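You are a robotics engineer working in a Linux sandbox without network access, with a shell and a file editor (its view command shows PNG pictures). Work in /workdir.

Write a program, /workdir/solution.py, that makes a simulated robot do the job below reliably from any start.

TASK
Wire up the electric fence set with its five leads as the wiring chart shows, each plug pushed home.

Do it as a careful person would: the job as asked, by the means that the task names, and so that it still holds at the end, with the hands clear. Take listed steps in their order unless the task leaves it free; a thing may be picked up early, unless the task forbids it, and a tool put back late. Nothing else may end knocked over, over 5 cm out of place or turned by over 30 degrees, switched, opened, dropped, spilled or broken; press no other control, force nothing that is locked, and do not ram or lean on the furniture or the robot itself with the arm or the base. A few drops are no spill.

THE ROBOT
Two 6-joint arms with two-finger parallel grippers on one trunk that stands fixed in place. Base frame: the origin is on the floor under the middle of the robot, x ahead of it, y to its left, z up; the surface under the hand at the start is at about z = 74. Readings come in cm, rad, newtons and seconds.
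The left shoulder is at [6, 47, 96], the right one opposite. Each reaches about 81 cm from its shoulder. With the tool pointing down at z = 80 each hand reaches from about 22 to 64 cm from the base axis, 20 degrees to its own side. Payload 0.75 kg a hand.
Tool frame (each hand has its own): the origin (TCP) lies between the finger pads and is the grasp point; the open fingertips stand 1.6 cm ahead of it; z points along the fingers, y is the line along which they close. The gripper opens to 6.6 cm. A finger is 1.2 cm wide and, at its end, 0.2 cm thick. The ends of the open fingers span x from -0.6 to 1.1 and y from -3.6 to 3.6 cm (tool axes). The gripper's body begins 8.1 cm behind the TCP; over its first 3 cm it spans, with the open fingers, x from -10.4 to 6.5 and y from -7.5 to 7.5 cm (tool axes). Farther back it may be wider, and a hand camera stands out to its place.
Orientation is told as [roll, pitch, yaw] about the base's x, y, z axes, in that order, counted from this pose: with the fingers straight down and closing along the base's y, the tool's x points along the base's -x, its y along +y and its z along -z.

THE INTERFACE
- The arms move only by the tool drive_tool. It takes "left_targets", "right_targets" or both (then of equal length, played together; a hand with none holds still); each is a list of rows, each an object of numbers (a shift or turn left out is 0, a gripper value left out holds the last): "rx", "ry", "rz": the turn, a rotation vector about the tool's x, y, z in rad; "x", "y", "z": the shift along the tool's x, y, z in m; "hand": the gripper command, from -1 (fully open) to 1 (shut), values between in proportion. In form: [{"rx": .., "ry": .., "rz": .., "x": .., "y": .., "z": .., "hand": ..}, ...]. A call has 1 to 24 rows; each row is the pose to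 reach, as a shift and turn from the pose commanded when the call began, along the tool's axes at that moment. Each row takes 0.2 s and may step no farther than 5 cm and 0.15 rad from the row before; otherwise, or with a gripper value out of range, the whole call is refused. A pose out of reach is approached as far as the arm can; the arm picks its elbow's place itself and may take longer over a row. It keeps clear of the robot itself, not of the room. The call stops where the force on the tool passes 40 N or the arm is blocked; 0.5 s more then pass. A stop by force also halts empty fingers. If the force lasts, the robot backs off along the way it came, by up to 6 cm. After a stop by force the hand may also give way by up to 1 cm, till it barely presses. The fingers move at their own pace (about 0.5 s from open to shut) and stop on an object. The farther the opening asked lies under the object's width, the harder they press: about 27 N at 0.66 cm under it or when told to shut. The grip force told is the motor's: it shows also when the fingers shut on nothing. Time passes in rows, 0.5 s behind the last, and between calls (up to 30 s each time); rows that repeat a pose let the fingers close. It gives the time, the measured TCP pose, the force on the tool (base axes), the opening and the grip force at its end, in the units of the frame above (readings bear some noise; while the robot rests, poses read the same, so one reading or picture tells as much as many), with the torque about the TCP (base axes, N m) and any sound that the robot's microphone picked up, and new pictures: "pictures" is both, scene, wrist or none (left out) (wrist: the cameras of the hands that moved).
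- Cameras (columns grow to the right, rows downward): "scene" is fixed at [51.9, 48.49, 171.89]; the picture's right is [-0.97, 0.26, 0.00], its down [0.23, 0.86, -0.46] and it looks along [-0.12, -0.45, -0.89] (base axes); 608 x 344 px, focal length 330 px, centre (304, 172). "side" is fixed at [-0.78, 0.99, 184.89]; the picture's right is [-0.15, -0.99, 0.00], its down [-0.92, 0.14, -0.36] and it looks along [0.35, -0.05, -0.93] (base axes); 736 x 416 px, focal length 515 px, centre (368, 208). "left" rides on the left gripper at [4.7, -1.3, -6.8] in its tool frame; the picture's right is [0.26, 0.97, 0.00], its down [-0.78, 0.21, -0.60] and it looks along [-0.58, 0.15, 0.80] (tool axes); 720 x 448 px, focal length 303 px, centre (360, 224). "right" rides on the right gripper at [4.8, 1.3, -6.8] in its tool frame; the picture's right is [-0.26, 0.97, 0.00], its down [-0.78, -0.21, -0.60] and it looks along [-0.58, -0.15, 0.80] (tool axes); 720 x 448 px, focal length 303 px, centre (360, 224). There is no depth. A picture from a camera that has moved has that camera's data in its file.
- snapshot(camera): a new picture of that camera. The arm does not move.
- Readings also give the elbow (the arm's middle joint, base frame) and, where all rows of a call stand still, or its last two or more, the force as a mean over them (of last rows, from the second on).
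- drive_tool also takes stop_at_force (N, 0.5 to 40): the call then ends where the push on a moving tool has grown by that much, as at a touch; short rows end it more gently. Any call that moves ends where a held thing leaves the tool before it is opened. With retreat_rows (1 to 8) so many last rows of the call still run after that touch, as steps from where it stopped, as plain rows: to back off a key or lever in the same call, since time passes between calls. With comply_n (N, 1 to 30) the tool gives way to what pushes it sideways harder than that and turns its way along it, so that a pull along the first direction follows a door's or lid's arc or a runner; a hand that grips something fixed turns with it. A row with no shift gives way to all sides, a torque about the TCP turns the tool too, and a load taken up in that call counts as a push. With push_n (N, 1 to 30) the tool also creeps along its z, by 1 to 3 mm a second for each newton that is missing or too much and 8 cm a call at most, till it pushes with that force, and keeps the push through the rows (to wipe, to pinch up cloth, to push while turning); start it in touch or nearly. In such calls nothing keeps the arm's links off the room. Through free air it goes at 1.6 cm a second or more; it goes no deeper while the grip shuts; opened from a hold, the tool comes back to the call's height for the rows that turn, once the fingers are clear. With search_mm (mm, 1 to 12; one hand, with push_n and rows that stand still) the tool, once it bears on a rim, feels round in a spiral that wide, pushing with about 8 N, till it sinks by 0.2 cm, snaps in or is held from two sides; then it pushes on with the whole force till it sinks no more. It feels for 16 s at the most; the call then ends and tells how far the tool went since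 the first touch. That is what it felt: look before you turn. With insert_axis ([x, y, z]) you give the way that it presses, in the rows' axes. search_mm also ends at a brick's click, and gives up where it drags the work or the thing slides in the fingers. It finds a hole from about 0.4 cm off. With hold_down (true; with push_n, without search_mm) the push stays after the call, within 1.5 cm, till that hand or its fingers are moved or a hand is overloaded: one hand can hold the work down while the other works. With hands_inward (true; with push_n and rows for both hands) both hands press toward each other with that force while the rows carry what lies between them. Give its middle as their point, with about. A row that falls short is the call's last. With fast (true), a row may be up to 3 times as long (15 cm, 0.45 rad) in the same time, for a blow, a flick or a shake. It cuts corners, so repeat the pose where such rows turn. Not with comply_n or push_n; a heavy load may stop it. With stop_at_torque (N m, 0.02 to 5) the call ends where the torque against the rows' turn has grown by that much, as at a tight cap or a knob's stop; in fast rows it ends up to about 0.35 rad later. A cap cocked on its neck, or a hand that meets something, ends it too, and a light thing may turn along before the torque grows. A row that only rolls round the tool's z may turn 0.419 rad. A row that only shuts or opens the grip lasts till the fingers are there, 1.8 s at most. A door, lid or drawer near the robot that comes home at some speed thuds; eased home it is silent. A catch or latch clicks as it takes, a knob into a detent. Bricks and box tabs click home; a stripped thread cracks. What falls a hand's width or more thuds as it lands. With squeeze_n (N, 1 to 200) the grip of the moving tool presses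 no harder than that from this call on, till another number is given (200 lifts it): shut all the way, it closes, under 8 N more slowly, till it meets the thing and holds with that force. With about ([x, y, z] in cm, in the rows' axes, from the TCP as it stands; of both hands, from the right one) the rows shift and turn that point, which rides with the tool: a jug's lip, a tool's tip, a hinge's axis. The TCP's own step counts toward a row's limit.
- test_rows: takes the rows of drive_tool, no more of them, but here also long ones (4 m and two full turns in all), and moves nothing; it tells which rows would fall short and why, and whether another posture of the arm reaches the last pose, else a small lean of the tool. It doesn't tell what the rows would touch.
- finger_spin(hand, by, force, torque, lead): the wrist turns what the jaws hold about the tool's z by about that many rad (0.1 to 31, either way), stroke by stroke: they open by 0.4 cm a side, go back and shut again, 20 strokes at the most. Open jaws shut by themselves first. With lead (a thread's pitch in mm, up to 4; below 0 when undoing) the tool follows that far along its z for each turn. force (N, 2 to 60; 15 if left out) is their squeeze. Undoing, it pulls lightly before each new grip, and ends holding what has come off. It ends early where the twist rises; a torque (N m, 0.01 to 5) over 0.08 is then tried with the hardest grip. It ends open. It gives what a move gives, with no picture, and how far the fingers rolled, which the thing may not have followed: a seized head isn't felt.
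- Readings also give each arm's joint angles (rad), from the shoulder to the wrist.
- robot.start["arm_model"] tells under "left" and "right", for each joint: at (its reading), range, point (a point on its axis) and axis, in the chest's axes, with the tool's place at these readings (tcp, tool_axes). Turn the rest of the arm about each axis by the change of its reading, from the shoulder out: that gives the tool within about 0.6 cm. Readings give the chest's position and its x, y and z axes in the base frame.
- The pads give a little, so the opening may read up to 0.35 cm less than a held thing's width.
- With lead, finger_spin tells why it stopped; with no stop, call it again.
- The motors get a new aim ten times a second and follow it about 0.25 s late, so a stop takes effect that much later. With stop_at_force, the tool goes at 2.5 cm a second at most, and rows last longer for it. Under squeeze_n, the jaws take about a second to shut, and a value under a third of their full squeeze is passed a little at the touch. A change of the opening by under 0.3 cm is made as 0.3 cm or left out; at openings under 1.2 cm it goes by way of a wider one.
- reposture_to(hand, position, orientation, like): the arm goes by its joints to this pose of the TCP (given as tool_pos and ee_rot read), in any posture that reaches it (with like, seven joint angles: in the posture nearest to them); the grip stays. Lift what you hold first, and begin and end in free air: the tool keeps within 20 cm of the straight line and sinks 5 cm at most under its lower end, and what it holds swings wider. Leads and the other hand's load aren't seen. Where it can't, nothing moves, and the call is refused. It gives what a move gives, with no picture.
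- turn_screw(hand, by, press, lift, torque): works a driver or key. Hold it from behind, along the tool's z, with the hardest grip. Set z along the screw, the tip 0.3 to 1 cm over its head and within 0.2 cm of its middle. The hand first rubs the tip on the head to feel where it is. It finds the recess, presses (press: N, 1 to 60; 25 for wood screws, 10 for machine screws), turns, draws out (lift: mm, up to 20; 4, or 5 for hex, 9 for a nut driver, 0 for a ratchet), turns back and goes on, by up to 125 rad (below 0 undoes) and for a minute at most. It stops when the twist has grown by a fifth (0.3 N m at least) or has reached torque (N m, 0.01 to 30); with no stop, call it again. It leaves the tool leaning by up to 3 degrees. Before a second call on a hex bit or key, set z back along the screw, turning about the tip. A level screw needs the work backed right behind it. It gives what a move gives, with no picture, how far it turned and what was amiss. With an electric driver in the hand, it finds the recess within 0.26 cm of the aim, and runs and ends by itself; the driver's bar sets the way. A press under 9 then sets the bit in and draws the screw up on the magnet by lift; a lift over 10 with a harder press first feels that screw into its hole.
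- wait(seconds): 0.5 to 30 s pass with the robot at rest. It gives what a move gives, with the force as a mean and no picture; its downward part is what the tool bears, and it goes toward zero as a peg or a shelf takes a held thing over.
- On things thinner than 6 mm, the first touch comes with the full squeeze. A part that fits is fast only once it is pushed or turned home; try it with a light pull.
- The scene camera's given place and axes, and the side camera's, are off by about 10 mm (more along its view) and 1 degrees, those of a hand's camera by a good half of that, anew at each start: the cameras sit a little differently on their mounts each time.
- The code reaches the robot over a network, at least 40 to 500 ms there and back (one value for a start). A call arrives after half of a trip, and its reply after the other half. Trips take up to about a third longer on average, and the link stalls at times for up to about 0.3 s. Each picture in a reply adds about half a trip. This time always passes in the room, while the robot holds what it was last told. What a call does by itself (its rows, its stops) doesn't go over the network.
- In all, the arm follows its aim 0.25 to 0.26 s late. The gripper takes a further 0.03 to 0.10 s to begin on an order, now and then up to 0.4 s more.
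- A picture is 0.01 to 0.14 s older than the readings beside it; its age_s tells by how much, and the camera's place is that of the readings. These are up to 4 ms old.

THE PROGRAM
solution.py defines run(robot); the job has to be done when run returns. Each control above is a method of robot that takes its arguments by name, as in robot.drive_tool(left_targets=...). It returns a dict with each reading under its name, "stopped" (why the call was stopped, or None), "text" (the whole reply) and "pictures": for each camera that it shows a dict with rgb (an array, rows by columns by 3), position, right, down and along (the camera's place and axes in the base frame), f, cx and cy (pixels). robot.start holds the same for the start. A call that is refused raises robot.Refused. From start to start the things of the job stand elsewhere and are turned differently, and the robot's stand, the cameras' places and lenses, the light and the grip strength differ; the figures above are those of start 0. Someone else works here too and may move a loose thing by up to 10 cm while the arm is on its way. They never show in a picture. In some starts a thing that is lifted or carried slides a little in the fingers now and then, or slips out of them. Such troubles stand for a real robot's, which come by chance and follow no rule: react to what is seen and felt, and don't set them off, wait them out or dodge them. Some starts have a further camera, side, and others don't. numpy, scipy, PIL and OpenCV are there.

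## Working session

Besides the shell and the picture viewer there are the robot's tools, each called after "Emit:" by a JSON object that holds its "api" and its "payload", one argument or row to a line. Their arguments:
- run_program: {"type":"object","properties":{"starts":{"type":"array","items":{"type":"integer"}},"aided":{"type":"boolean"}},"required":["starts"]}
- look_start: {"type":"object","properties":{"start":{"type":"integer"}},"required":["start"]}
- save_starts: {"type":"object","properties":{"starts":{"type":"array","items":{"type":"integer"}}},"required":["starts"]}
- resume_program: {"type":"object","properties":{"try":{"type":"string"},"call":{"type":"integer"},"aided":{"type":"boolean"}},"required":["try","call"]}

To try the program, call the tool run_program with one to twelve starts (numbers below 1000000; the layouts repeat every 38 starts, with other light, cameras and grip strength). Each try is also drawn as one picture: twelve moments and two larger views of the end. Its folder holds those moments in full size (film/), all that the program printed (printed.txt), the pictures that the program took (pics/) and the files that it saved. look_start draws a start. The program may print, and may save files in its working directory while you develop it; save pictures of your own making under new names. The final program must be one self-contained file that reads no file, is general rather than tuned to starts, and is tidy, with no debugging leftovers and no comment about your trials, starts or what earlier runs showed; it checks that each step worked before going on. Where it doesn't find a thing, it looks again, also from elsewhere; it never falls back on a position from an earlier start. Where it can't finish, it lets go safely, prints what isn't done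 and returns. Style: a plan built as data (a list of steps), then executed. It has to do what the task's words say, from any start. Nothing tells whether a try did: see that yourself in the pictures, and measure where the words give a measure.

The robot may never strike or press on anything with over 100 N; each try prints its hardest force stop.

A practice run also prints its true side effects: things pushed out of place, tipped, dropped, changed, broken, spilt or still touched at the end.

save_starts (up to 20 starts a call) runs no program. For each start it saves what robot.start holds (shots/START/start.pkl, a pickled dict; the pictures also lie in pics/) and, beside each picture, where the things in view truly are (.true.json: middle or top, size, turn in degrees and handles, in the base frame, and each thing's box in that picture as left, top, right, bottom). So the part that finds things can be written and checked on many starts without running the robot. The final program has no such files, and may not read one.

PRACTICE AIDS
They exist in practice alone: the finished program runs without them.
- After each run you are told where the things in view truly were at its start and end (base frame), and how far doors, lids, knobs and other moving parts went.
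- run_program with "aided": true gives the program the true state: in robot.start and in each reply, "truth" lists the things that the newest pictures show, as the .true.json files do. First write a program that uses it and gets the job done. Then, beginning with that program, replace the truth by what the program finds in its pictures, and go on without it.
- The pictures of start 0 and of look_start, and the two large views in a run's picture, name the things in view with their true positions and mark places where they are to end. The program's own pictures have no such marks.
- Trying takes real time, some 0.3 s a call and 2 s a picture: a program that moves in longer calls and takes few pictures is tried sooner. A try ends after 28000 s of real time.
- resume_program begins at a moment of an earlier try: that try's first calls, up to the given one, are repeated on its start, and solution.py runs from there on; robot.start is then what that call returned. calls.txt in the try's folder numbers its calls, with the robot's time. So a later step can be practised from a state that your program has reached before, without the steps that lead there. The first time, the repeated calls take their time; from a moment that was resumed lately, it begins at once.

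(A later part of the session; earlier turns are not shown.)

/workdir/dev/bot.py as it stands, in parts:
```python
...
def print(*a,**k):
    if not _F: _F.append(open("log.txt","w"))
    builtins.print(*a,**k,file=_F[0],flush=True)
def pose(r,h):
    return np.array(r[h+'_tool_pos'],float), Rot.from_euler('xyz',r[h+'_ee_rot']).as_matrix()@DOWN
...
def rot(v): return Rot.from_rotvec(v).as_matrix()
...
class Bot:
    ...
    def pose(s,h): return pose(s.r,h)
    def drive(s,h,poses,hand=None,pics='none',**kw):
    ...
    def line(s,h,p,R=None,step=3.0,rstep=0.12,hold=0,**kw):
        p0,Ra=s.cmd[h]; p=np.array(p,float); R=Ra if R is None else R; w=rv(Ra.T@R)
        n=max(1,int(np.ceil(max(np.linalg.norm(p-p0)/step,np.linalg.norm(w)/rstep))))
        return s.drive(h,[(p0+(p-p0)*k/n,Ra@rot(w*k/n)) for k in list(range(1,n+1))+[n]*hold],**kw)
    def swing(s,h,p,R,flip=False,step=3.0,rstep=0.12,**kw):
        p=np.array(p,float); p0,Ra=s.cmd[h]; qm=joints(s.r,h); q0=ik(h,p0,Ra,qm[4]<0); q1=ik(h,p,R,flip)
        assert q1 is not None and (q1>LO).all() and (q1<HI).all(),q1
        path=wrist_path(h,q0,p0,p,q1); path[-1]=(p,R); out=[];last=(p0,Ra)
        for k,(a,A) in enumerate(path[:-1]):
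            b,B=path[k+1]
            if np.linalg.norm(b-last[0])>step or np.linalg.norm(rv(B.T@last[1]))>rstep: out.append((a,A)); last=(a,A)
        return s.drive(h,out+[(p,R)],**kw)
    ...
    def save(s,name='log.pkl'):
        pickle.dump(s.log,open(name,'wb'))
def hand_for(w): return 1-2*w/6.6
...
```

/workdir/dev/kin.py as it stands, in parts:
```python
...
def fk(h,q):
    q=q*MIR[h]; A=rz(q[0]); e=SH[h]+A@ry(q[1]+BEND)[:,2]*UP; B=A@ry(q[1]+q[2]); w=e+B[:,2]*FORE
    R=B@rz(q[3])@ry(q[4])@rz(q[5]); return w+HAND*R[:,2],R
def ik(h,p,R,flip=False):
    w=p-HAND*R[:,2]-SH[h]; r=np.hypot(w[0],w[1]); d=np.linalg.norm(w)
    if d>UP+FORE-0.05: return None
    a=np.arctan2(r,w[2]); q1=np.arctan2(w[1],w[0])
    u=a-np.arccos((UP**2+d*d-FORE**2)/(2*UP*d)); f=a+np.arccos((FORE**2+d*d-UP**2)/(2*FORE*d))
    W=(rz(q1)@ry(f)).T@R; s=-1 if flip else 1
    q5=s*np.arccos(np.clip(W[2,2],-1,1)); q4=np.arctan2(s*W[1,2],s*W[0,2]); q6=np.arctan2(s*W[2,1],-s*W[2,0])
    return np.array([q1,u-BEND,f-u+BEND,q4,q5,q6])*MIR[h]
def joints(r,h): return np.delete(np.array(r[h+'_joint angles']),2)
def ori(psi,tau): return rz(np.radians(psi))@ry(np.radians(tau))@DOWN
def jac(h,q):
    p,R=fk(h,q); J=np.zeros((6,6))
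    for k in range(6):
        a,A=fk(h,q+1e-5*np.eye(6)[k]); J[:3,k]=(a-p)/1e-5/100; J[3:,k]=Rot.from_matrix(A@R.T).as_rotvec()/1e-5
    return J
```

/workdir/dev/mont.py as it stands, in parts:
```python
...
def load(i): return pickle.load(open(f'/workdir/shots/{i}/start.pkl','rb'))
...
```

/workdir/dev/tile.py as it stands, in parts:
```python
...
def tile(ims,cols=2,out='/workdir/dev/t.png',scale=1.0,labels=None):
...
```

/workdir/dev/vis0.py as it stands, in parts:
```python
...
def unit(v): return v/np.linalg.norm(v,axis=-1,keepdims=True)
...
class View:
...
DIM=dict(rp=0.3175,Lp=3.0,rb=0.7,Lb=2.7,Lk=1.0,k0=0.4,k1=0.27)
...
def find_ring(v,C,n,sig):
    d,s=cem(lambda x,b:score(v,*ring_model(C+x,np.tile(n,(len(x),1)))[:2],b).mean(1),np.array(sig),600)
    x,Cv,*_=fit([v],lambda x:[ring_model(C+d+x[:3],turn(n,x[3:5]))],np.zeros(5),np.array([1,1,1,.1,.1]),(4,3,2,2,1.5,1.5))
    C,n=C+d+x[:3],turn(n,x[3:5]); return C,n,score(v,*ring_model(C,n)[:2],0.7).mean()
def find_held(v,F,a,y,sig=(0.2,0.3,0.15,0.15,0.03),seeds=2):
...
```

```bash
cd /workdir; d=$(ls -d runs/* | tail -1); echo $d; sed -e 's/real=[0-9.]* //; s/ stop=None//; s/ q=\[[^]]*\]//' $d/log.txt | cut -c1-260
```

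```text
runs/012_start0
[1] t=28.6 left n=3 cmd=[47.7 27.3 84.4] err=[ 0.28 -0.26  0.68] rot=[-0.74 -0.58  0.12] F=[2.6, -0.1, 2.5] w=1.26 g=27.1
[2] t=29.4 left n=1 cmd=[47.7 27.3 84.4] err=[ 0.26 -0.25  0.59] rot=[-0.61 -0.58  0.14] F=[1.2, -0.9, 2.3] w=1.26 g=26.9
[3] t=30.2 left n=1 cmd=[47.7 27.3 84.4] err=[ 0.23 -0.24  0.56] rot=[-0.62 -0.47  0.08] F=[1.1, 0.4, 2.7] w=1.26 g=26.9
[4] t=31.1 left n=1 cmd=[47.7 27.3 84.4] err=[ 0.21 -0.25  0.54] rot=[-0.55 -0.52  0.12] F=[0.8, 0.1, 2.3] w=1.26 g=26.8
[5] t=31.9 left n=1 cmd=[47.7 27.3 84.4] err=[ 0.2  -0.25  0.52] rot=[-0.55 -0.52  0.12] F=[0.4, 1.0, 1.4] w=1.26 g=26.8
[6] t=32.7 left n=1 cmd=[47.7 27.3 84.4] err=[ 0.19 -0.24  0.5 ] rot=[-0.52 -0.52  0.05] F=[0.8, 0.3, 2.0] w=1.26 g=27.0
[7] t=33.5 left n=1 cmd=[47.7 27.3 84.4] err=[ 0.18 -0.24  0.49] rot=[-0.52 -0.41  0.05] F=[0.2, 0.5, 2.1] w=1.26 g=27.3
[8] t=34.4 left n=1 cmd=[47.7 27.3 84.4] err=[ 0.16 -0.23  0.47] rot=[-0.45 -0.41  0.14] F=[0.7, 1.3, 1.6] w=1.26 g=27.5
[9] t=35.2 left n=1 cmd=[47.7 27.3 84.4] err=[ 0.13 -0.24  0.47] rot=[-0.46 -0.41  0.03] F=[0.9, 1.0, 2.2] w=1.26 g=26.7
[10] t=36.0 left n=1 cmd=[47.7 27.3 84.4] err=[ 0.12 -0.24  0.45] rot=[-0.46 -0.41  0.03] F=[1.0, 0.7, 2.5] w=1.26 g=26.6
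   SEE 0.83 0.76 tip [-9.7  -2.3   7.37] tilt [0.59 0.21] inhand [0.77 0.14 1.5 ] [56.39 -0.75] C [49.51 27.33 79.56]
   T {'name': 'yellow jack plug', 'centre': [49.2, 27.3, 84.1], 'yaw': -78.0, 'tilt': 1, 'foot_top_z': [80.8, 87.4]}
   T {'name': 'yellow jack plug', 'centre': [38.9, 7.4, 74.7], 'yaw': 115.0, 'tilt': 82, 'foot_top_z': [73.4, 76.1]}
[11] t=37.4 left n=1 cmd=[48.99 27.22 84.37] err=[-0.34 -0.17  0.4 ] rot=[ 0.03 -0.15  0.15] F=[-5.4, 3.6, 2.3] w=1.26 g=27.7
      d [-28.14  10.65 -28.44  -2.91 -31.08 -19.47] e [ -9.82   0.05   2.56 -22.83  -1.79  17.55] perr [-1.85 -2.56 -0.18] lag [  2.    14.02   7.     3.     4.     0.    -5.93 -22.    -7.98  -6.32  -4.36   0.  ]
[12] t=38.2 left n=1 cmd=[48.61 27.73 83.8 ] err=[ 0.17 -0.51  0.83] rot=[-0.76 -0.85  0.05] F=[1.4, -0.8, 2.1] w=1.26 g=27.0
      d [ -9.52   4.62   2.51 -28.31   0.57  24.67] e [-3.11 -0.12  1.46 -9.19 -0.14  7.22] perr [-0.51 -0.82 -0.08] lag [  2.    13.96   7.58   3.     3.99   0.    -7.17 -22.    -7.98  -7.7   -4.36   0.  ]
   SEE 0.88 0.74 tip [-0.49 -0.67  4.87] tilt [-0.25  0.18] inhand [0.8  0.12 1.52] [56.58 -0.63] C [49.49 27.31 79.58]
   T {'name': 'yellow jack plug', 'centre': [50.2, 27.4, 83.9], 'yaw': -78.0, 'tilt': 1, 'foot_top_z': [80.6, 87.2]}
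   T {'name': 'yellow jack plug', 'centre': [38.9, 7.4, 74.7], 'yaw': 108.0, 'tilt': 82, 'foot_top_z': [73.5, 76.0]}
[13] t=39.6 left n=1 cmd=[48.65 27.85 83.77] err=[ 0.16 -0.61  0.73] rot=[-1.01 -0.48 -0.43] F=[1.6, -1.5, 2.7] w=1.26 g=27.5
      d [ -2.29   3.35   3.37 -19.01   4.65  20.48] e [1.46 0.18 0.67 3.85 6.27 0.63] perr [ 0.04 -0.59 -0.37] lag [  2.    14.05   7.85   3.     5.25   0.    -6.59 -22.    -7.98  -7.12  -4.36   0.  ]
[14] t=40.4 left n=1 cmd=[48.63 27.84 83.67] err=[ 0.12 -0.52  0.74] rot=[-1.02 -0.44 -0.16] F=[1.6, -0.7, 2.4] w=1.26 g=27.2
      d [ -0.56   2.26   2.79 -10.78   5.07  10.97] e [ 0.31  1.34 -0.98 -3.3   3.24  2.96] perr [-0.53  0.19 -0.27] lag [  2.    14.72   7.46   3.     5.89   0.    -6.49 -22.    -7.98  -7.62  -4.36   0.  ]
[15] t=41.2 left n=1 cmd=[49.   27.27 84.01] err=[-0.31  0.01  0.2 ] rot=[0.   0.19 0.15] F=[-3.5, 3.7, 2.4] w=1.26 g=27.2
      d [ 0.43  4.37 -0.96 -7.26  4.77  7.8 ] e [ -4.68  -3.06  -0.05 -11.07  -5.24  12.44] perr [-1.1  -0.18 -1.27] lag [  0.86  13.19   7.46   3.     4.85   0.    -6.49 -22.    -8.    -9.28  -4.36   0.  ]
   SEE 0.77 0.73 tip [-0.97  0.34  0.72] tilt [-0.01  0.37] inhand [0.8  0.16 1.5 ] [56.37 -0.74] C [49.47 27.34 79.59]
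   T {'name': 'yellow jack plug', 'centre': [50.1, 27.5, 83.5], 'yaw': -79.0, 'tilt': 1, 'foot_top_z': [80.2, 86.8]}
   T {'name': 'yellow jack plug', 'centre': [38.9, 7.4, 74.7], 'yaw': 107.0, 'tilt': 82, 'foot_top_z': [73.5, 76.0]}
[16] t=42.7 left n=1 cmd=[49.01 27.34 83.79] err=[-0.25 -0.15  0.35] rot=[-0.21 -0.28  0.15] F=[-4.4, 2.2, 1.7] w=1.26 g=26.9
      d [-3.33  1.49 -1.4  -9.89 -3.27 11.78] e [-2.75 -2.05  1.49 -3.58 -1.65  3.08] perr [-0.26 -0.85 -0.47] lag [  0.86  13.19   7.46   3.     4.85   0.    -6.49 -22.    -8.    -9.28  -4.36   0.  ]
   SEE 0.77 0.73 tip [-0.17 -1.27  0.25] tilt [0.46 0.26] inhand [0.77 0.13 1.5 ] [56.04 -0.57] C [49.49 27.37 79.59]
   T {'name': 'yellow jack plug', 'centre': [50.1, 27.4, 83.4], 'yaw': -79.0, 'tilt': 1, 'foot_top_z': [80.1, 86.7]}
   T {'name': 'yellow jack plug', 'centre': [38.9, 7.4, 74.7], 'yaw': 108.0, 'tilt': 82, 'foot_top_z': [73.5, 76.0]}
[17] t=44.1 left n=1 cmd=[49.04 27.4  84.21] err=[-0.23 -0.18 -0.12] rot=[ 0.37 -0.02  0.01] F=[-6.1, 1.1, 6.1] w=1.26 g=27.2
      d [ -7.43  -0.29   0.17  -5.13 -11.56   3.73] e [-3.92 -0.46  1.53 -3.26 -4.86  7.59] perr [ 0.01 -1.15  0.73] lag [  0.86  13.19   7.46   3.     4.85   0.    -6.49 -22.    -8.    -9.28  -4.36   0.  ]
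   SEE 0.76 0.71 tip [-1.37 -0.84 -0.32] tilt [-1.19  0.43] inhand [0.82 0.11 1.44] [57.27 -0.56] C [49.51 27.35 79.59]
   T {'name': 'yellow jack plug', 'centre': [50.2, 27.4, 83.4], 'yaw': -79.0, 'tilt': 1, 'foot_top_z': [80.1, 86.7]}
   T {'name': 'yellow jack plug', 'centre': [38.9, 7.4, 74.7], 'yaw': 108.0, 'tilt': 82, 'foot_top_z': [73.5, 76.0]}
[18] t=45.5 left n=1 cmd=[48.69 27.83 83.15] err=[ 0.21 -0.6   1.01] rot=[-1.   -0.92 -0.27] F=[-2.0, -1.0, 6.9] w=1.26 g=26.8
      d [ -0.96  12.86  10.15 -56.33  26.98  63.57] e [-1.05  6.15 -0.07  2.35 -0.84  2.66] perr [ 0.52 -1.02  3.05] lag [  0.86  13.19   7.46   3.     4.85   0.    -6.49 -22.    -8.    -9.28  -4.36   0.  ]
   SEE 0.79 0.72 tip [ 1.29 -1.1   0.64] tilt [0.24 0.55] inhand [0.8  0.11 1.46] [57.65 -0.04] C [49.46 27.37 79.58]
   T {'name': 'yellow jack plug', 'centre': [50.3, 27.3, 83.5], 'yaw': -79.0, 'tilt': 1, 'foot_top_z': [80.2, 86.8]}
   T {'name': 'yellow jack plug', 'centre': [38.9, 7.4, 74.7], 'yaw': 107.0, 'tilt': 82, 'foot_top_z': [73.5, 76.0]}
[19] t=46.9 left n=1 cmd=[48.61 27.86 82.99] err=[ 0.26 -0.59  1.15] rot=[-0.7  -1.22 -0.34] F=[-2.1, 0.0, 9.0] w=1.26 g=26.5
      d [ -4.62   8.59   7.71 -30.14   1.    38.08] e [-1.95  7.79  0.2   0.53 -5.    9.5 ] perr [ 0.95 -1.01  4.4 ] lag [  0.86  13.19   7.46   3.     4.85   0.    -6.49 -22.    -8.    -9.28  -4.36   0.  ]
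   SEE 0.80 0.73 tip [ 1.12 -1.09  0.69] tilt [0.35 0.19] inhand [0.79 0.12 1.47] [57.85 -0.02] C [49.48 27.39 79.57]
   T {'name': 'yellow jack plug', 'centre': [50.3, 27.4, 83.5], 'yaw': -79.0, 'tilt': 1, 'foot_top_z': [80.2, 86.8]}
   T {'name': 'yellow jack plug', 'centre': [38.9, 7.4, 74.7], 'yaw': 107.0, 'tilt': 82, 'foot_top_z': [73.5, 76.0]}
```

```bash
cd /workdir; cat > solution.py <<'E'
import sys; sys.path.insert(0,'/workdir/dev')
from bot import *
def run(robot):
    b=Bot(robot); h='left'; R=ori(0,-60); p=np.array([46,22,92.])
    b.swing(h,p,R,flip=True,step=4.5,rstep=0.14,hand=hand_for(1.3))
    for k in range(5): b.line(h,p+[0,2,2]); b.line(h,p)
    def steps(d,n,w=(0,0,0)):
        for k in range(n): b.line(h,b.cmd[h][0]+d,b.cmd[h][1]@rot(np.array(w,float)))
    steps([0.01,0,0],10); steps([0,0,0],10,(0.001,0,0)); steps([0,0,0],10,(0,0,0.001))
    steps([0,0,-.1],15); steps([0,.1,0],12); steps([0,-.1,0],15); steps([.1,0,0],15); steps([-.1,0,0],20)
    b.save()
E
```

```text
(no output)
```

Emit:
{"api": "run_program", "payload": {
  "starts": [3]
}}

```text
start 3: the program ran to its end; ended at 93 s after 118 calls; force stops 0; side effects: none; picture: runs/013_start3/film.png
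truly, at the start (base frame, cm): yellow lead middle [38.8, 17.5, 74.3]; yellow jack plug middle [40.5, 35.1, 74.7], turned 174.0 degrees; yellow jack plug middle [37.1, -0.1, 74.7], turned 174.0 degrees; blue lead middle [22.7, 7.0, 74.3]; blue jack plug middle [23.0, 24.7, 74.7], turned 179.0 degrees; blue jack plug middle [22.5, -10.7, 74.7], turned 179.0 degrees; black lead middle [28.0, -18.4, 74.3]; black jack plug middle [29.6, -4.2, 74.7], turned 174.0 degrees; black jack plug middle [26.5, -32.5, 74.7], turned 174.0 degrees; red lead middle [32.7, -25.1, 74.3]; red jack plug middle [33.6, -7.4, 74.7], turned 177.0 degrees; red jack plug middle [31.9, -42.8, 74.7], turned 177.0 degrees; green lead middle [38.4, -34.5, 74.3]; green jack plug middle [36.2, -17.0, 74.7], turned -173.0 degrees; green jack plug middle [40.7, -52.1, 74.7], turned -173.0 degrees; wiring chart middle [71.8, -23.0, 87.4], turned -99.0 degrees
truly, at the end (base frame, cm): yellow lead middle [38.8, 17.5, 74.3]; yellow jack plug middle [40.5, 35.1, 74.7], turned 174.0 degrees; yellow jack plug middle [37.1, -0.1, 74.7], turned 174.0 degrees; blue lead middle [22.7, 7.0, 74.3]; blue jack plug middle [23.0, 24.7, 74.7], turned 179.0 degrees; blue jack plug middle [22.5, -10.7, 74.7], turned 179.0 degrees; black lead middle [28.0, -18.4, 74.3]; black jack plug middle [29.6, -4.2, 74.7], turned 174.0 degrees; black jack plug middle [26.5, -32.5, 74.7], turned 174.0 degrees; red lead middle [32.7, -25.1, 74.3]; red jack plug middle [33.6, -7.4, 74.7], turned 177.0 degrees; red jack plug middle [31.9, -42.8, 74.7], turned 177.0 degrees; green lead middle [38.4, -34.5, 74.3]; green jack plug middle [36.2, -17.0, 74.7], turned -173.0 degrees; green jack plug middle [40.7, -52.1, 74.7], turned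 -173.0 degrees; wiring chart middle [71.8, -23.0, 87.4], turned -99.0 degrees
```

```bash
cd /workdir; cat > dev/b5.py <<'E'
import sys; sys.path.insert(0,'/workdir/dev')
from kin import *; from bot import pose,rv
import pickle
L=pickle.load(open(f'runs/{sys.argv[1]}/log.pkl','rb')); q0=None
f=lambda v:' '.join('%4.0f'%x for x in v); g=lambda v:' '.join('%5.1f'%x for x in v)
for h,r,c in L:
    qc=ik(h,*c,True); qm=joints(r,h); p,R=pose(r,h)
    if q0 is None: q0=qc;c0=c
    print(f((qc-q0)*1e3),'|',f((qc-qm)*1e3),'|',g((p-c[0])*10),'|',f(rv(c[1].T@R)*1e3))
E
python dev/b5.py $(ls runs | tail -1)
```

```text
   0    0    0    0    0    0 |    1   19  -11   -2  -13   -6 |  -2.9   1.2   3.7 |   11    3  -13
 -42  -86   40   23   34  -68 |   -2  -19   10   -5   -3    0 |   0.9  -2.6  -5.2 |   -1    9    2
   0    0    0    0    0    0 |    8   20   -9  -10  -16   10 |  -0.8   3.5   4.8 |    6    3  -11
 -42  -86   40   23   34  -68 |   -2  -19    8   -3   -3   -2 |   0.6  -2.5  -5.1 |   -1    9    2
   0    0    0    0    0    0 |    3   22  -13  -10  -11    5 |  -2.7   3.2   4.3 |    7    3  -11
 -42  -86   40   23   34  -68 |    1  -17    3    6   -5   -9 |   0.3  -0.8  -6.0 |   -0    8    2
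   0    0    0    0    0    0 |    3   22  -13  -10  -11    8 |  -2.6   3.0   4.7 |    5    3  -11
 -42  -86   40   23   34  -68 |    0  -10    3   -3   -5    0 |  -0.4  -0.3  -3.8 |    0    9    2
   0    0    0    0    0    0 |   10   26  -16   -5  -16    7 |  -1.7   5.4   5.0 |    5    3  -12
 -42  -86   40   23   34  -68 |    0  -17    3    4   -3   -9 |  -0.1  -1.0  -6.0 |    0    8    2
   0    0    0    0    0    0 |    5   20  -13   -9  -11    3 |  -2.7   3.2   3.8 |    5    4  -11
  -0    0   -0   -0    0   -0 |    3   17  -11   -7   -9    3 |  -2.5   2.6   3.5 |    5    4  -11
  -0    0   -1   -0    0   -0 |    3   18   -9   -7   -9    3 |  -2.3   2.2   3.9 |    4    1  -12
  -1    0   -1   -0    0   -0 |    2   18   -9   -7   -9    3 |  -2.3   1.8   4.1 |    6    1  -12
  -1    1   -1   -0    1   -1 |    2   18   -8   -5   -8    0 |  -2.2   1.6   4.4 |    6    0  -11
  -1    1   -1   -0    1   -1 |    2   18   -8   -5   -8    0 |  -2.2   1.5   4.4 |    6    0  -11
  -1    1   -2   -0    1   -1 |    2   16   -8   -5   -8    0 |  -2.1   1.3   4.1 |    6    0  -12
  -2    1   -2   -0    1   -1 |    1   16   -8   -5   -8    0 |  -2.1   1.2   4.4 |    6    0  -12
  -2    1   -2   -0    1   -1 |    1   17   -8   -3   -8   -3 |  -2.1   1.0   4.6 |    6    0  -13
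  -2    1   -2   -1    1   -1 |    1   17   -8   -3   -6   -3 |  -2.1   0.9   4.6 |    7   -2  -13
  -2    2   -3   -1    2   -1 |    1   17   -8   -2   -5   -3 |  -2.1   0.8   4.7 |    9   -2  -11
  -3    1   -2   -2    3   -0 |    0   17   -8   -4   -4   -2 |  -2.0   0.7   4.8 |    8   -2  -11
  -3    1   -1   -4    4    1 |    0   16   -5   -5   -3   -1 |  -1.9   0.5   4.7 |    5   -2  -12
  -3    1   -1   -5    5    2 |   -0   14   -5   -7   -2    0 |  -1.9   0.5   4.7 |    4   -2  -12
  -4    0   -0   -7    6    3 |   -1   14   -4   -8   -1    1 |  -1.8   0.4   4.7 |    3   -2  -12
  -4   -0    0   -8    7    4 |   -1   13   -3  -13   -0    5 |  -1.9   0.6   4.5 |    1   -2  -11
  -5   -1    1  -10    8    5 |   -2   13   -1  -15    1    6 |  -1.9   0.5   4.6 |    0   -2  -11
  -5   -1    1  -11    9    7 |   -2   12   -0  -16    2    8 |  -1.7   0.3   4.7 |   -1   -2  -11
  -5   -1    2  -13   10    8 |   -2   12    0   -6    1    4 |  -1.0  -0.7   5.8 |    5   -7   -8
  -6   -2    3  -15   11    9 |   -3   12    1   -7   -0    5 |  -0.9  -0.8   5.6 |    4   -7   -8
  -6   -2    3  -16   12   10 |   -3   11    1   -7    1    4 |  -0.8  -0.8   5.7 |    3   -7   -8
  -6   -2    3  -16   12    9 |   -3   11    1   -7    1    3 |  -0.8  -0.8   5.6 |    3   -7   -9
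  -6   -2    3  -16   12    8 |   -3   11    1   -5    1   -1 |  -0.8  -0.9   5.6 |    3   -7  -13
  -6   -2    3  -16   12    7 |   -3   11    1   -5    1   -2 |  -0.8  -0.9   5.5 |    3   -7  -14
  -6   -2    3  -16   12    6 |   -3   10    1   -5    1   -3 |  -0.8  -0.9   5.5 |    3   -7  -15
  -6   -2    3  -16   12    5 |   -3   10    1   -5    1   -6 |  -0.8  -0.9   5.4 |    5   -8  -16
  -6   -2    3  -16   12    4 |   -3   10    1   -5    1   -7 |  -0.8  -0.9   5.3 |    3   -7  -17
  -6   -2    3  -16   12    3 |   -3   10    1   -5    1   -8 |  -0.9  -0.8   5.1 |    3   -7  -18
  -6   -2    3  -16   12    2 |   -3   10    1   -5    1   -9 |  -0.9  -0.8   5.1 |    3   -7  -19
  -6   -2    3  -16   12    1 |   -3   10    1   -5    1  -10 |  -0.9  -0.7   5.0 |    3   -7  -20
  -6   -2    3  -16   12    0 |   -3   10    1   -5   -2   -9 |  -0.9  -1.3   4.4 |    7   -4  -19
  -6    1    4  -20   12    5 |    1   13    2   -1   -6   -4 |  -0.2  -1.2   5.7 |   10   -6  -15
  -6    3    5  -24   11   10 |    1   15    3   -3   -7   -6 |  -0.1  -1.4   6.8 |   12   -7  -18
  -6    6    5  -28   11   15 |    1   18    4   -2   -7   -5 |   0.0  -1.5   7.8 |   10   -9  -21
  -6    8    6  -32   10   20 |    1   17    2   -3   -8   -5 |   0.2  -1.5   8.1 |   11   -7  -21
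  -6   11    7  -35   10   25 |    1   17    3   -2   -8   -5 |   0.4  -1.8   8.7 |   14   -9  -20
  -6   13    7  -39    9   30 |    1   20    3   -4   -9    0 |   0.2  -1.8   9.3 |   13   -9  -19
  -6   16    8  -43    9   35 |    1   17    4   -3   -9   -2 |   0.2  -2.1   8.6 |   14   -9  -19
  -6   19    8  -47    8   40 |    1   18    5   -3  -10   -1 |   0.3  -1.9   8.6 |   13   -7  -18
  -6   21    9  -51    8   45 |    1   21    3   -1  -10   -4 |   0.5  -2.2   9.6 |   15   -9  -22
  -6   24   10  -55    7   50 |    1   20    4   -3  -11   -3 |   0.6  -2.4   9.2 |   16   -9  -21
  -6   27   10  -58    7   55 |    1   21    5   -4  -11   -1 |   0.6  -2.3   9.3 |   15   -7  -22
  -6   29   11  -62    6   60 |    2   16    4   -3  -12   -2 |   0.3  -2.3   7.7 |   14   -5  -19
  -6   32   11  -66    5   65 |    2   16    5   -1  -13   -5 |   0.6  -2.5   7.3 |   15   -5  -19
  -6   34   12  -70    5   70 |    2   19    5   -4  -13   -0 |   0.6  -2.4   8.1 |   15   -5  -19
  -6   37   12  -73    4   75 |    2   15    6   -1  -14   -2 |   0.7  -2.7   7.9 |   15   -5  -20
  -8   35   15  -77    5   77 |   -0   14    7   -1  -11   -5 |   0.9  -3.8   8.1 |   17   -7  -20
 -10   34   18  -80    6   79 |   -2   12    8   -5  -10   -3 |   0.3  -4.4   7.1 |   15   -7  -19
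 -12   32   21  -83    7   81 |   -4   10    8   -6   -9   -3 |  -0.3  -4.6   6.2 |   14   -6  -18
 -14   30   24  -86    8   84 |   -4    9    6   -2   -8   -7 |  -0.3  -4.0   5.2 |   14   -5  -17
 -16   29   27  -90   10   86 |   -1    7    8    2   -7   -7 |   0.7  -2.7   5.3 |   13   -7  -16
 -18   27   30  -93   11   88 |   -1    5    5   -2   -5   -5 |  -0.3  -2.5   3.7 |   10   -4  -13
 -20   25   33  -96   12   90 |   -1    4    8   -2   -6   -5 |   0.5  -2.7   3.8 |    8   -4  -13
 -23   24   35 -100   13   93 |   -4    2   10   -5   -5   -2 |   0.4  -3.6   3.6 |   11   -3  -12
 -25   22   38 -103   14   95 |   -3    0    9   -3   -6   -3 |   0.7  -3.5   2.7 |    9   -3  -12
 -27   20   41 -106   15   97 |   -3   -1    9   -3   -5   -3 |   0.5  -3.1   2.0 |    5   -2  -11
 -29   19   44 -110   16   99 |   -5   -3    9   -6   -4   -1 |   0.3  -3.5   1.4 |    8    0   -9
 -31   17   47 -113   17  102 |   -3   -5    8   -6   -4   -0 |   0.1  -2.8   0.3 |    6    2   -8
 -29   19   44 -110   16   99 |    0   -3    5    3   -7   -8 |   0.5  -1.5   0.4 |    5    0  -10
 -27   20   41 -106   15   97 |    2   -1    2    6   -8  -10 |   0.5  -0.3   0.3 |    5    0  -10
 -25   22   38 -103   14   95 |    4    0   -0    9   -9  -12 |   0.3   0.6   0.2 |    8    2   -9
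 -23   24   35 -100   13   93 |    6    2   -4    9  -10  -14 |  -0.1   1.5  -0.1 |    5    2  -11
 -20   25   33  -96   12   90 |    4    4   -6    4  -11  -12 |  -1.3   1.4  -0.7 |    6    5  -10
 -18   27   30  -93   11   88 |    6    5   -9    7  -12  -14 |  -1.3   2.1  -0.5 |    6    5  -10
 -16   29   27  -90   10   86 |    5    7  -10    5  -14  -12 |  -2.0   2.1  -0.6 |    6    7  -10
 -14   30   24  -86    8   84 |    7    9  -13    8  -13  -14 |  -1.8   2.9  -0.3 |    8    7  -10
 -12   32   21  -83    7   81 |    7   10  -11    4  -14  -10 |  -1.5   2.2   1.2 |    7    5  -11
 -10   34   18  -80    6   79 |    5   12   -9    2  -14   -9 |  -2.0   1.9   1.5 |    8    5  -12
  -8   35   15  -77    5   77 |    4   14  -10    1  -13   -7 |  -2.1   1.6   2.1 |    8    5  -12
  -6   37   12  -73    4   75 |    6   15  -12    4  -14   -9 |  -1.9   2.1   2.6 |   10    4  -12
  -4   39    9  -70    3   72 |    6   17  -13    7  -13  -12 |  -1.5   2.6   3.4 |   10    2  -13
  -2   40    7  -67    2   70 |    5   18  -11    5  -12  -12 |  -1.4   1.8   3.5 |    8    2  -16
  -0   42    4  -64    1   68 |    3   15  -12    9  -10  -14 |  -2.4   1.9   3.0 |   10    0  -12
  -2   44    1  -64    3   67 |    1   15  -13    8   -8  -15 |  -3.0   1.7   3.1 |   10    0  -13
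  -5   45   -2  -65    4   65 |    0   16  -12    7   -7  -16 |  -2.6   0.8   3.2 |    8   -2  -14
  -7   47   -4  -66    6   64 |   -2   17  -13    7   -5  -15 |  -3.1   0.9   3.6 |    9   -2  -13
  -9   48   -7  -66    7   63 |   -1   13  -13    6   -6  -16 |  -2.9   0.9   3.0 |    9   -2  -13
 -11   50  -10  -67    9   61 |   -3   14  -13    6   -4  -16 |  -3.7   0.7   3.2 |    9   -2  -12
 -13   52  -13  -67   11   60 |   -3   15  -12    5   -3  -15 |  -3.4   0.4   3.3 |    7   -2  -13
 -15   53  -15  -68   12   58 |   -3   14  -10    4   -4  -14 |  -3.3   0.0   3.2 |    8   -2  -13
 -17   55  -18  -68   14   57 |   -2   16  -13    4   -4  -15 |  -3.4   1.1   3.1 |    6   -2  -14
 -20   56  -21  -69   15   56 |   -5   15  -12    3   -5  -13 |  -3.3   0.1   3.4 |    8   -2  -13
 -22   58  -23  -69   17   54 |   -3   16  -13    3   -4  -15 |  -3.5   0.8   3.1 |    7    0  -15
 -24   59  -26  -70   19   53 |   -3   16  -12    2   -4  -16 |  -3.3   1.0   3.1 |    7   -2  -15
 -26   61  -29  -70   20   52 |   -2   15  -12    2   -5  -13 |  -3.2   0.6   3.2 |    7   -2  -15
 -28   63  -32  -71   22   50 |   -2   14  -10    2   -5  -13 |  -3.1   0.7   3.5 |    7   -2  -15
 -30   64  -35  -71   23   49 |   -1   16  -10    1   -5  -13 |  -2.6   0.7   3.5 |    7   -2  -15
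 -32   66  -37  -72   25   47 |   -1   15  -11    2   -3  -15 |  -3.1   1.2   3.4 |    6   -2  -16
 -30   64  -35  -71   23   49 |    1   14   -8    2   -7  -13 |  -1.9   1.1   3.6 |    8   -2  -16
 -28   63  -32  -71   22   50 |    3   12   -5    3   -8  -12 |  -0.8   0.9   3.7 |    8   -2  -16
 -26   61  -29  -70   20   52 |    5   10   -1    3  -10  -10 |   0.3   0.8   3.7 |    8   -2  -16
 -24   59  -26  -70   19   53 |    5    9    2    3  -11   -9 |   1.3   0.4   3.7 |    8   -2  -16
 -22   58  -23  -69   17   54 |    6    7    5    4  -13  -11 |   1.8  -0.5   3.6 |    8   -2  -18
 -20   56  -21  -69   15   56 |    8    6    4    4  -13   -9 |   1.9   0.0   2.9 |    9    0  -15
 -17   55  -18  -68   14   57 |    9    4    4    5  -14   -8 |   2.4  -0.4   2.5 |    8    0  -15
 -15   53  -15  -68   12   58 |    6    2    6    5  -13   -9 |   1.8  -1.5   2.1 |   11    0  -11
 -13   52  -13  -67   11   60 |    4    1    7    6  -12   -9 |   1.4  -1.8   1.7 |   11    0  -11
 -11   50  -10  -67    9   61 |    3   -1    8    6  -12   -8 |   1.3  -2.0   1.0 |   11    1  -10
  -9   48   -7  -66    7   63 |    5   -2    7    4  -14   -6 |   1.2  -1.3  -0.0 |    9    4   -8
  -7   47   -4  -66    6   64 |    5   -4    3    5  -12   -6 |   0.6  -0.6  -1.7 |    9    7   -5
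  -5   45   -2  -65    4   65 |    3   -5    2    5  -12   -7 |   0.4  -0.3  -2.4 |    7    7   -6
  -2   44    1  -64    3   67 |    6   -7    2    6  -13   -5 |   0.6   0.0  -2.9 |    5    9   -4
  -0   42    4  -64    1   68 |    7   -9    4    7  -13   -7 |   0.7  -0.1  -3.5 |    4    9   -5
   2   41    6  -63   -1   69 |    7   -8    3    5  -14  -10 |   0.5   0.2  -4.4 |    4   10   -5
   4   39    9  -62   -2   70 |    4  -10    2    6  -11  -11 |   0.3  -0.3  -4.4 |    4    9   -3
   6   38   12  -62   -4   72 |    4  -11    1    5  -11   -9 |  -0.1   0.2  -5.7 |    4   12   -2
   9   36   14  -61   -5   73 |    7  -13    4    5  -12   -8 |   0.6   0.4  -5.9 |    2   12   -2
  11   35   17  -60   -7   74 |    4  -14    1    5  -11   -8 |  -0.4   0.4  -6.6 |    1   14   -0
```

```bash
cd /workdir; cat > dev/b6.py <<'E'
import sys; sys.path.insert(0,'/workdir/dev')
from kin import *; from bot import pose,rv
import pickle
np.set_printoptions(precision=2,suppress=True,linewidth=200)
for run in ['010_start0','012_start0','013_start3','011_start8']:
    L=[x for x in pickle.load(open(f'runs/{run}/log.pkl','rb')) if x[2] is not None and not x[1]['stopped']]
    lag=np.array([ik(h,*c,True)-joints(r,h) for h,r,c in L]); W=np.array([np.r_[r[h+'_wrist_force'],r[h+'_ft_torque']] for h,r,c in L]); Js=[jac(h,joints(r,h)) for h,r,c in L]
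    # fit wrench = -J^-T K (lag-off)
    A=np.vstack([np.hstack([-np.linalg.inv(J.T)*l,-np.linalg.inv(J.T)]) for J,l in zip(Js,lag)]); w=np.tile([1/.5]*3+[1/.03]*3,len(L))
    x=np.linalg.lstsq(A*w[:,None],W.ravel()*w,rcond=None)[0]; print(run,'K',x[:6],'off',-x[6:]/x[:6]*1e3,'res',(A@x-W.ravel()).reshape(-1,6).std(0))
    tau=np.array([-J.T@w for J,w in zip(Js,W)]); print('   direct',[ '%.0f(%.2f)'%(np.polyfit(lag[:,j],tau[:,j],1)[0],np.corrcoef(lag[:,j],tau[:,j])[0,1]) for j in range(6)], lag.std(0)*1e3)
E
python dev/b6.py
```

```text
010_start0 K [-23.16  51.92  20.91  -0.19   6.14   5.68] off [    5.02   -32.31   -29.92  3722.85 -1118.55 -3138.46] res [4.42 1.9  5.51 0.12 0.27 0.17]
   direct ['123(0.63)', '131(0.98)', '209(0.79)', '22(0.49)', '21(0.88)', '2(0.27)'] [ 3.85 28.36  7.14  7.24 54.53  5.76]
012_start0 K [61.73 29.55 26.28  0.76  0.14  0.42] off [   -5.36   -32.68   -14.04  3023.61   986.08 -3129.96] res [1.93 1.33 1.88 0.04 0.09 0.03]
   direct ['42(0.35)', '66(0.39)', '155(0.95)', '28(0.64)', '1(0.21)', '2(0.22)'] [ 3.56  5.    5.91  4.47 26.8   3.9 ]
013_start3 K [42.68 16.2  11.09 -0.17  4.49 -0.23] off [  -1.98   -8.61    4.56 -234.21  -37.53  -45.86] res [2.42 2.46 1.1  0.05 0.05 0.1 ]
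   direct ['26(0.18)', '43(0.77)', '132(0.93)', '2(0.03)', '19(0.24)', '0(0.00)'] [3.46 9.94 7.42 5.48 4.68 6.26]
011_start8 K [-84.3    6.73   7.89  -0.35  14.75  -0.4 ] off [   1.02   -1.97   21.13 -158.88   -6.83   -3.38] res [1.29 1.79 1.68 0.04 0.06 0.06]
   direct ['-23(-0.12)', '60(0.95)', '128(0.81)', '22(0.29)', '37(0.44)', '2(0.28)'] [ 2.19 14.65  5.36  4.43  4.35  5.08]
```

```bash
cd /workdir; sed -i 's/ik(h,\*c,True)/ik(h,*c,joints(r,h)[4]<0)/' dev/b6.py; cat >> dev/b6.py <<'E'
    if run.startswith('010'):
        for l,t,w in zip(lag,tau,W): print(np.round(l*1e3),t,w[:3])
E
python dev/b6.py
```

```text
010_start0 K [12.48 37.52 22.61 -1.47 33.48  4.82] off [-36.83 -41.83 -19.66  26.81  14.16   2.2 ] res [4.48 2.18 6.46 0.1  0.21 0.15]
   direct ['123(0.63)', '131(0.98)', '209(0.79)', '22(0.49)', '130(0.73)', '2(0.27)'] [ 3.85 28.36  7.14  7.24  7.17  5.76]
[-1.  7. 11. -7.  2.  6.] [ 0.41  1.34  1.47  0.23 -0.39 -0.  ] [ 2.7 -0.1  2.6]
[-6.  9. -7. -5. -1.  5.] [ 0.73  0.19 -1.48 -0.39 -0.25 -0.01] [-4.   3.6  1.8]
[ -6. -27.  -2. -13.  -1.  11.] [ 0.04 -2.13 -1.73 -0.3   0.69  0.02] [-1.   0.8 -4.2]
[ -3.  33.   2.  -3. -13.  11.] [ 0.54  6.01  1.65  0.21 -1.9   0.1 ] [-5.4  3.8 15.1]
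[ -2. -27.   7.  -2.  -9.   1.] [ 0.05 -1.4   0.66  0.19  0.23  0.05] [ 4.7 -2.2 -4.5]
[ -2. -30.  11. -12.   6.  10.] [-0.36 -1.09  1.08  0.3   0.54  0.02] [ 5.2 -3.1 -3.8]
[ -6. -25.  -5. -11.  -1.   5.] [ 0.17 -1.67 -1.22 -0.28  0.33 -0.02] [-0.5  0.4 -3.6]
[-3. 31.  2. -8. -6. 19.] [ 0.97  5.78  1.74  0.16 -1.95  0.09] [-4.1  4.2 14.5]
[ -2. -26.  10.  -9.  -3.   3.] [-0.38 -1.99  0.13  0.14  0.54  0.05] [ 3.6 -2.7 -5.7]
[ -9. -25.  -7. -13.  -2.  10.] [-0.1  -1.88 -2.   -0.39  0.62 -0.03] [-2.7  1.  -3.4]
[ -6. -24.   9.  -5.  12.   2.] [-0.3  -1.76  0.    0.09  0.7   0.03] [ 3.3 -2.  -4.6]
[ -2.  28.   5. -10.  -6.  13.] [ 1.01  5.56  2.28  0.28 -1.92  0.1 ] [-1.9  3.3 13.4]
[ -2. -27.   8.   4.  -6.  -8.] [-0.18 -2.1   0.17  0.09  0.53  0.  ] [ 4.2 -2.5 -6.1]
[ -1. -24.  -4. -11.   6.   6.] [-0.23 -1.6  -0.86 -0.14  0.66 -0.02] [ 0.3 -0.5 -3.5]
[ -7. -24.  10. -21.  -5.  10.] [-0.92 -1.18  1.07  0.34  0.53  0.02] [ 4.3 -4.3 -4.2]
[ -2.  24.   2. -10.   2.  16.] [ 1.17  3.92  0.78 -0.06 -1.36  0.04] [-3.2  4.3 10.3]
[  3.  33.  16.   8. -12.   3.] [ 1.24  6.21  4.86  0.76 -2.3   0.08] [ 5.4  0.5 12.5]
[  6.  48.  11.   3. -21.  11.] [ 2.29  7.62  4.68  0.58 -3.25  0.07] [ 3.1  3.8 16. ]
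[ 3. 21. 14. -1. -9.  1.] [ 0.77  4.41  3.92  0.56 -1.67 -0.04] [ 5.2 -0.7  8. ]
[-9. 27. -2.  1. -4.  7.] [-0.65  4.8  -0.5  -0.01 -1.09  0.09] [-10.5   3.9  14.2]
[ -7.  37.  -3. -20. -12.  12.] [ 0.91  6.93 -0.63 -0.45 -2.31 -0.03] [-13.2   8.3  19.9]
[ -7.  45.  14. -16.  -8.  10.] [-0.58  8.47  1.97  0.29 -2.26 -0.04] [-9.4  3.3 21.6]
012_start0 K [50.08 20.86 24.11  0.6   5.85  1.08] off [  -5.59  -49.53  -15.45 -141.42   54.07    9.35] res [1.96 1.31 1.9  0.04 0.09 0.03]
   direct ['42(0.35)', '66(0.39)', '155(0.95)', '28(0.64)', '8(0.22)', '2(0.22)'] [3.56 5.   5.91 4.47 4.51 3.9 ]
013_start3 K [42.68 16.2  11.09 -0.17  4.49 -0.23] off [  -1.98   -8.61    4.56 -234.21  -37.53  -45.86] res [2.42 2.46 1.1  0.05 0.05 0.1 ]
   direct ['26(0.18)', '43(0.77)', '132(0.93)', '2(0.03)', '19(0.24)', '0(0.00)'] [3.46 9.94 7.42 5.48 4.68 6.26]
011_start8 K [-84.3    6.73   7.89  -0.35  14.75  -0.4 ] off [   1.02   -1.97   21.13 -158.88   -6.83   -3.38] res [1.29 1.79 1.68 0.04 0.06 0.06]
   direct ['-23(-0.12)', '60(0.95)', '128(0.81)', '22(0.29)', '37(0.44)', '2(0.28)'] [ 2.19 14.65  5.36  4.43  4.35  5.08]
```

```bash
cd /workdir; cat > dev/fine.py <<'E'
from bot import *
from vis0 import *
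DIM.update(Lp=3.03,Lb=2.645,Lk=1.04,rb=0.7,rp=0.315)
BAND=np.array([2.5,14,6.5,3,3.5,0.5])*1e-3; STIFF=np.array([100,200,200,50,170,30.])
class Fine:
    def __init__(s,b,h):
        s.b=b; s.h=h; s.fl=joints(b.r,h)[4]<0; s.mid=np.zeros(6); s.load=np.zeros(6)
    def q(s): return ik(s.h,*s.b.pose(s.h),s.fl)
    def go(s,pt,move,turn=np.zeros(3),force=0,n=1,**kw):
        b,h=s.b,s.h; q=s.q(); p,R=b.pose(h); J=jac(h,q); arm=R@pt/100
        J[:3]+=np.cross(J[3:].T,arm).T
        W=np.diag([1/.0002]*3+[1/.004]*3); d=np.linalg.solve(J.T@W@W@J+np.eye(6)/0.01**2,J.T@W@W@np.r_[move/100,turn])
        qc=ik(h,*b.cmd[h],s.fl); lag=qc-q-s.load; s.mid=np.clip(s.mid,lag-BAND,lag+BAND)
        lag=np.where(abs(d)>0.7e-3,s.mid+np.sign(d)*BAND,lag)+d; s.load=-force*J[2]/STIFF; goal=q+lag+s.load
        r=b.drive(h,[fk(h,qc+(goal-qc)*i/n) for i in range(1,n+1)],**kw)
        print('      d',np.round(d*1e3),'got',np.round((s.q()-q)*1e3),'lag',np.round(lag*1e3),'load',np.round(s.load*1e3))
        return r
E
cat > solution.py <<'E'
import sys; sys.path.insert(0,'/workdir/dev')
from fine import *
def run(robot):
    b=Bot(robot); h='left'; R=ori(0,-55); b.cmd[h]=(np.array([49.71,27.72,88.25]),R)
    b.line(h,[48.3,27.4,84.6],R,step=1.5)
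    f=Fine(b,h); S=dict(C=np.array([49.5,27.35,79.6]),n=np.array([.025,.025,1]),F=np.array([.87,.09,1.4]),a=np.array([np.sin(.98),0,np.cos(.98)]))
    def see(r):
        v=View(r['pictures'][h]); p,R=pose(r,h)
        C,n,s=find_ring(v,S['C'],S['n'],[0.2]*3); F,a,sp,sd=find_held(v,p+R@S['F'],R@S['a'],R[:,1],seeds=1)
        S.update(F=R.T@(F-p),a=R.T@a)
        if s>0.6: S.update(C=C,n=n)
        print('   SEE %.2f %.2f'%(s,sp),'tip',rel(DIM['Lp'])*10,'tilt',np.degrees(frame()@a)[:2],'inhand',S['F'],np.degrees([np.arctan2(S['a'][0],S['a'][2]),S['a'][1]]),'C',C,[(t['centre'],t['tilt']) for t in r['truth'] if 'yellow jack' in t['name']][:1])
    def frame():
        n=S['n']; e1=unit(np.cross([0,1,0],n)); return np.array([e1,np.cross(n,e1),n])
    def rel(s):
        p,R=b.pose(h); return frame()@(p+R@(S['F']+S['a']*s)-S['C'])
    see(b.line(h,*b.cmd[h],pics='wrist'))
    for k in range(22):
        t=rel(DIM['Lp']); e=np.hypot(*t[:2]); print('   tip',t*10)
        if t[2]<-0.4: break
        low=-1 if e<0.07 else (0.0 if e<0.12 else 0.2)
        mv=np.r_[-t[:2]*0.8,np.clip(low-t[2],-0.15,0.1)]
        pic=t[2]<0.4 and k%2==0
        r=f.go(S['F']+S['a']*DIM['Lp'],frame().T@mv,pics='wrist' if pic else 'none')
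        if pic: see(r)
    else: return b.save()
    force=0
    for k in range(16):
        t=rel(-0.7); z=rel(0)[2]; stuck=k>0 and last-z<0.1; last=z
        if stuck or force: force+=4
        if force>36: break
        r=f.go(S['F']-0.7*S['a'],frame().T@np.r_[-t[:2]*0.6,-0.02 if force else -0.4],force=force,n=2,pics='wrist'); see(r); print('   body',rel(0)*10,'force',force)
        if 'click' in r['text']: break
    b.save()
E
```

```text
(no output)
```

Emit:
{"api": "resume_program", "payload": {
  "try": "005_start0",
  "call": 16,
  "aided": true
}}

```text
start 0: the program ran to its end; ended at 54 s after 24 calls; force stops 0; side effects: fence yellow lead a is still touched; picture: runs/014_start0/film.png
truly, at the start (base frame, cm): yellow lead middle [39.0, 19.0, 74.3]; yellow jack plug middle [41.3, 36.5, 74.7], turned 172.0 degrees; yellow jack plug middle [36.7, 1.5, 74.7], turned 172.0 degrees; blue lead middle [43.2, 21.0, 74.3]; blue jack plug middle [45.6, 38.7, 74.7], turned 174.0 degrees; blue jack plug middle [42.0, 3.4, 74.7], turned 174.0 degrees; black lead middle [29.2, -7.1, 74.3]; black jack plug middle [29.1, 7.1, 74.7], turned -180.0 degrees; black jack plug middle [29.3, -21.3, 74.7], turned -180.0 degrees; red lead middle [25.7, -21.3, 74.3]; red jack plug middle [22.8, -3.8, 74.7], turned -171.0 degrees; red jack plug middle [28.6, -38.7, 74.7], turned -171.0 degrees; green lead middle [42.4, -37.1, 74.3]; green jack plug middle [42.1, -19.4, 74.7], turned -179.0 degrees; green jack plug middle [42.7, -54.8, 74.7], turned -179.0 degrees; wiring chart middle [75.1, -20.2, 87.4], turned -91.0 degrees
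truly, at the end (base frame, cm): yellow lead middle [47.1, 18.4, 83.3]; yellow jack plug middle [50.4, 27.4, 83.6], turned -79.0 degrees; yellow jack plug middle [38.7, 7.2, 74.7], turned 108.0 degrees; blue lead middle [43.2, 21.0, 74.3]; blue jack plug middle [45.6, 38.7, 74.7], turned 174.0 degrees; blue jack plug middle [42.0, 3.4, 74.7], turned 174.0 degrees; black lead middle [29.2, -7.1, 74.3]; black jack plug middle [29.1, 7.1, 74.7], turned -180.0 degrees; black jack plug middle [29.3, -21.3, 74.7], turned -180.0 degrees; red lead middle [25.7, -21.3, 74.3]; red jack plug middle [22.8, -3.8, 74.7], turned -171.0 degrees; red jack plug middle [28.6, -38.7, 74.7], turned -171.0 degrees; green lead middle [42.4, -37.1, 74.3]; green jack plug middle [42.1, -19.4, 74.7], turned -179.0 degrees; green jack plug middle [42.7, -54.8, 74.7], turned -179.0 degrees; wiring chart middle [75.1, -20.2, 87.4], turned -91.0 degrees
```

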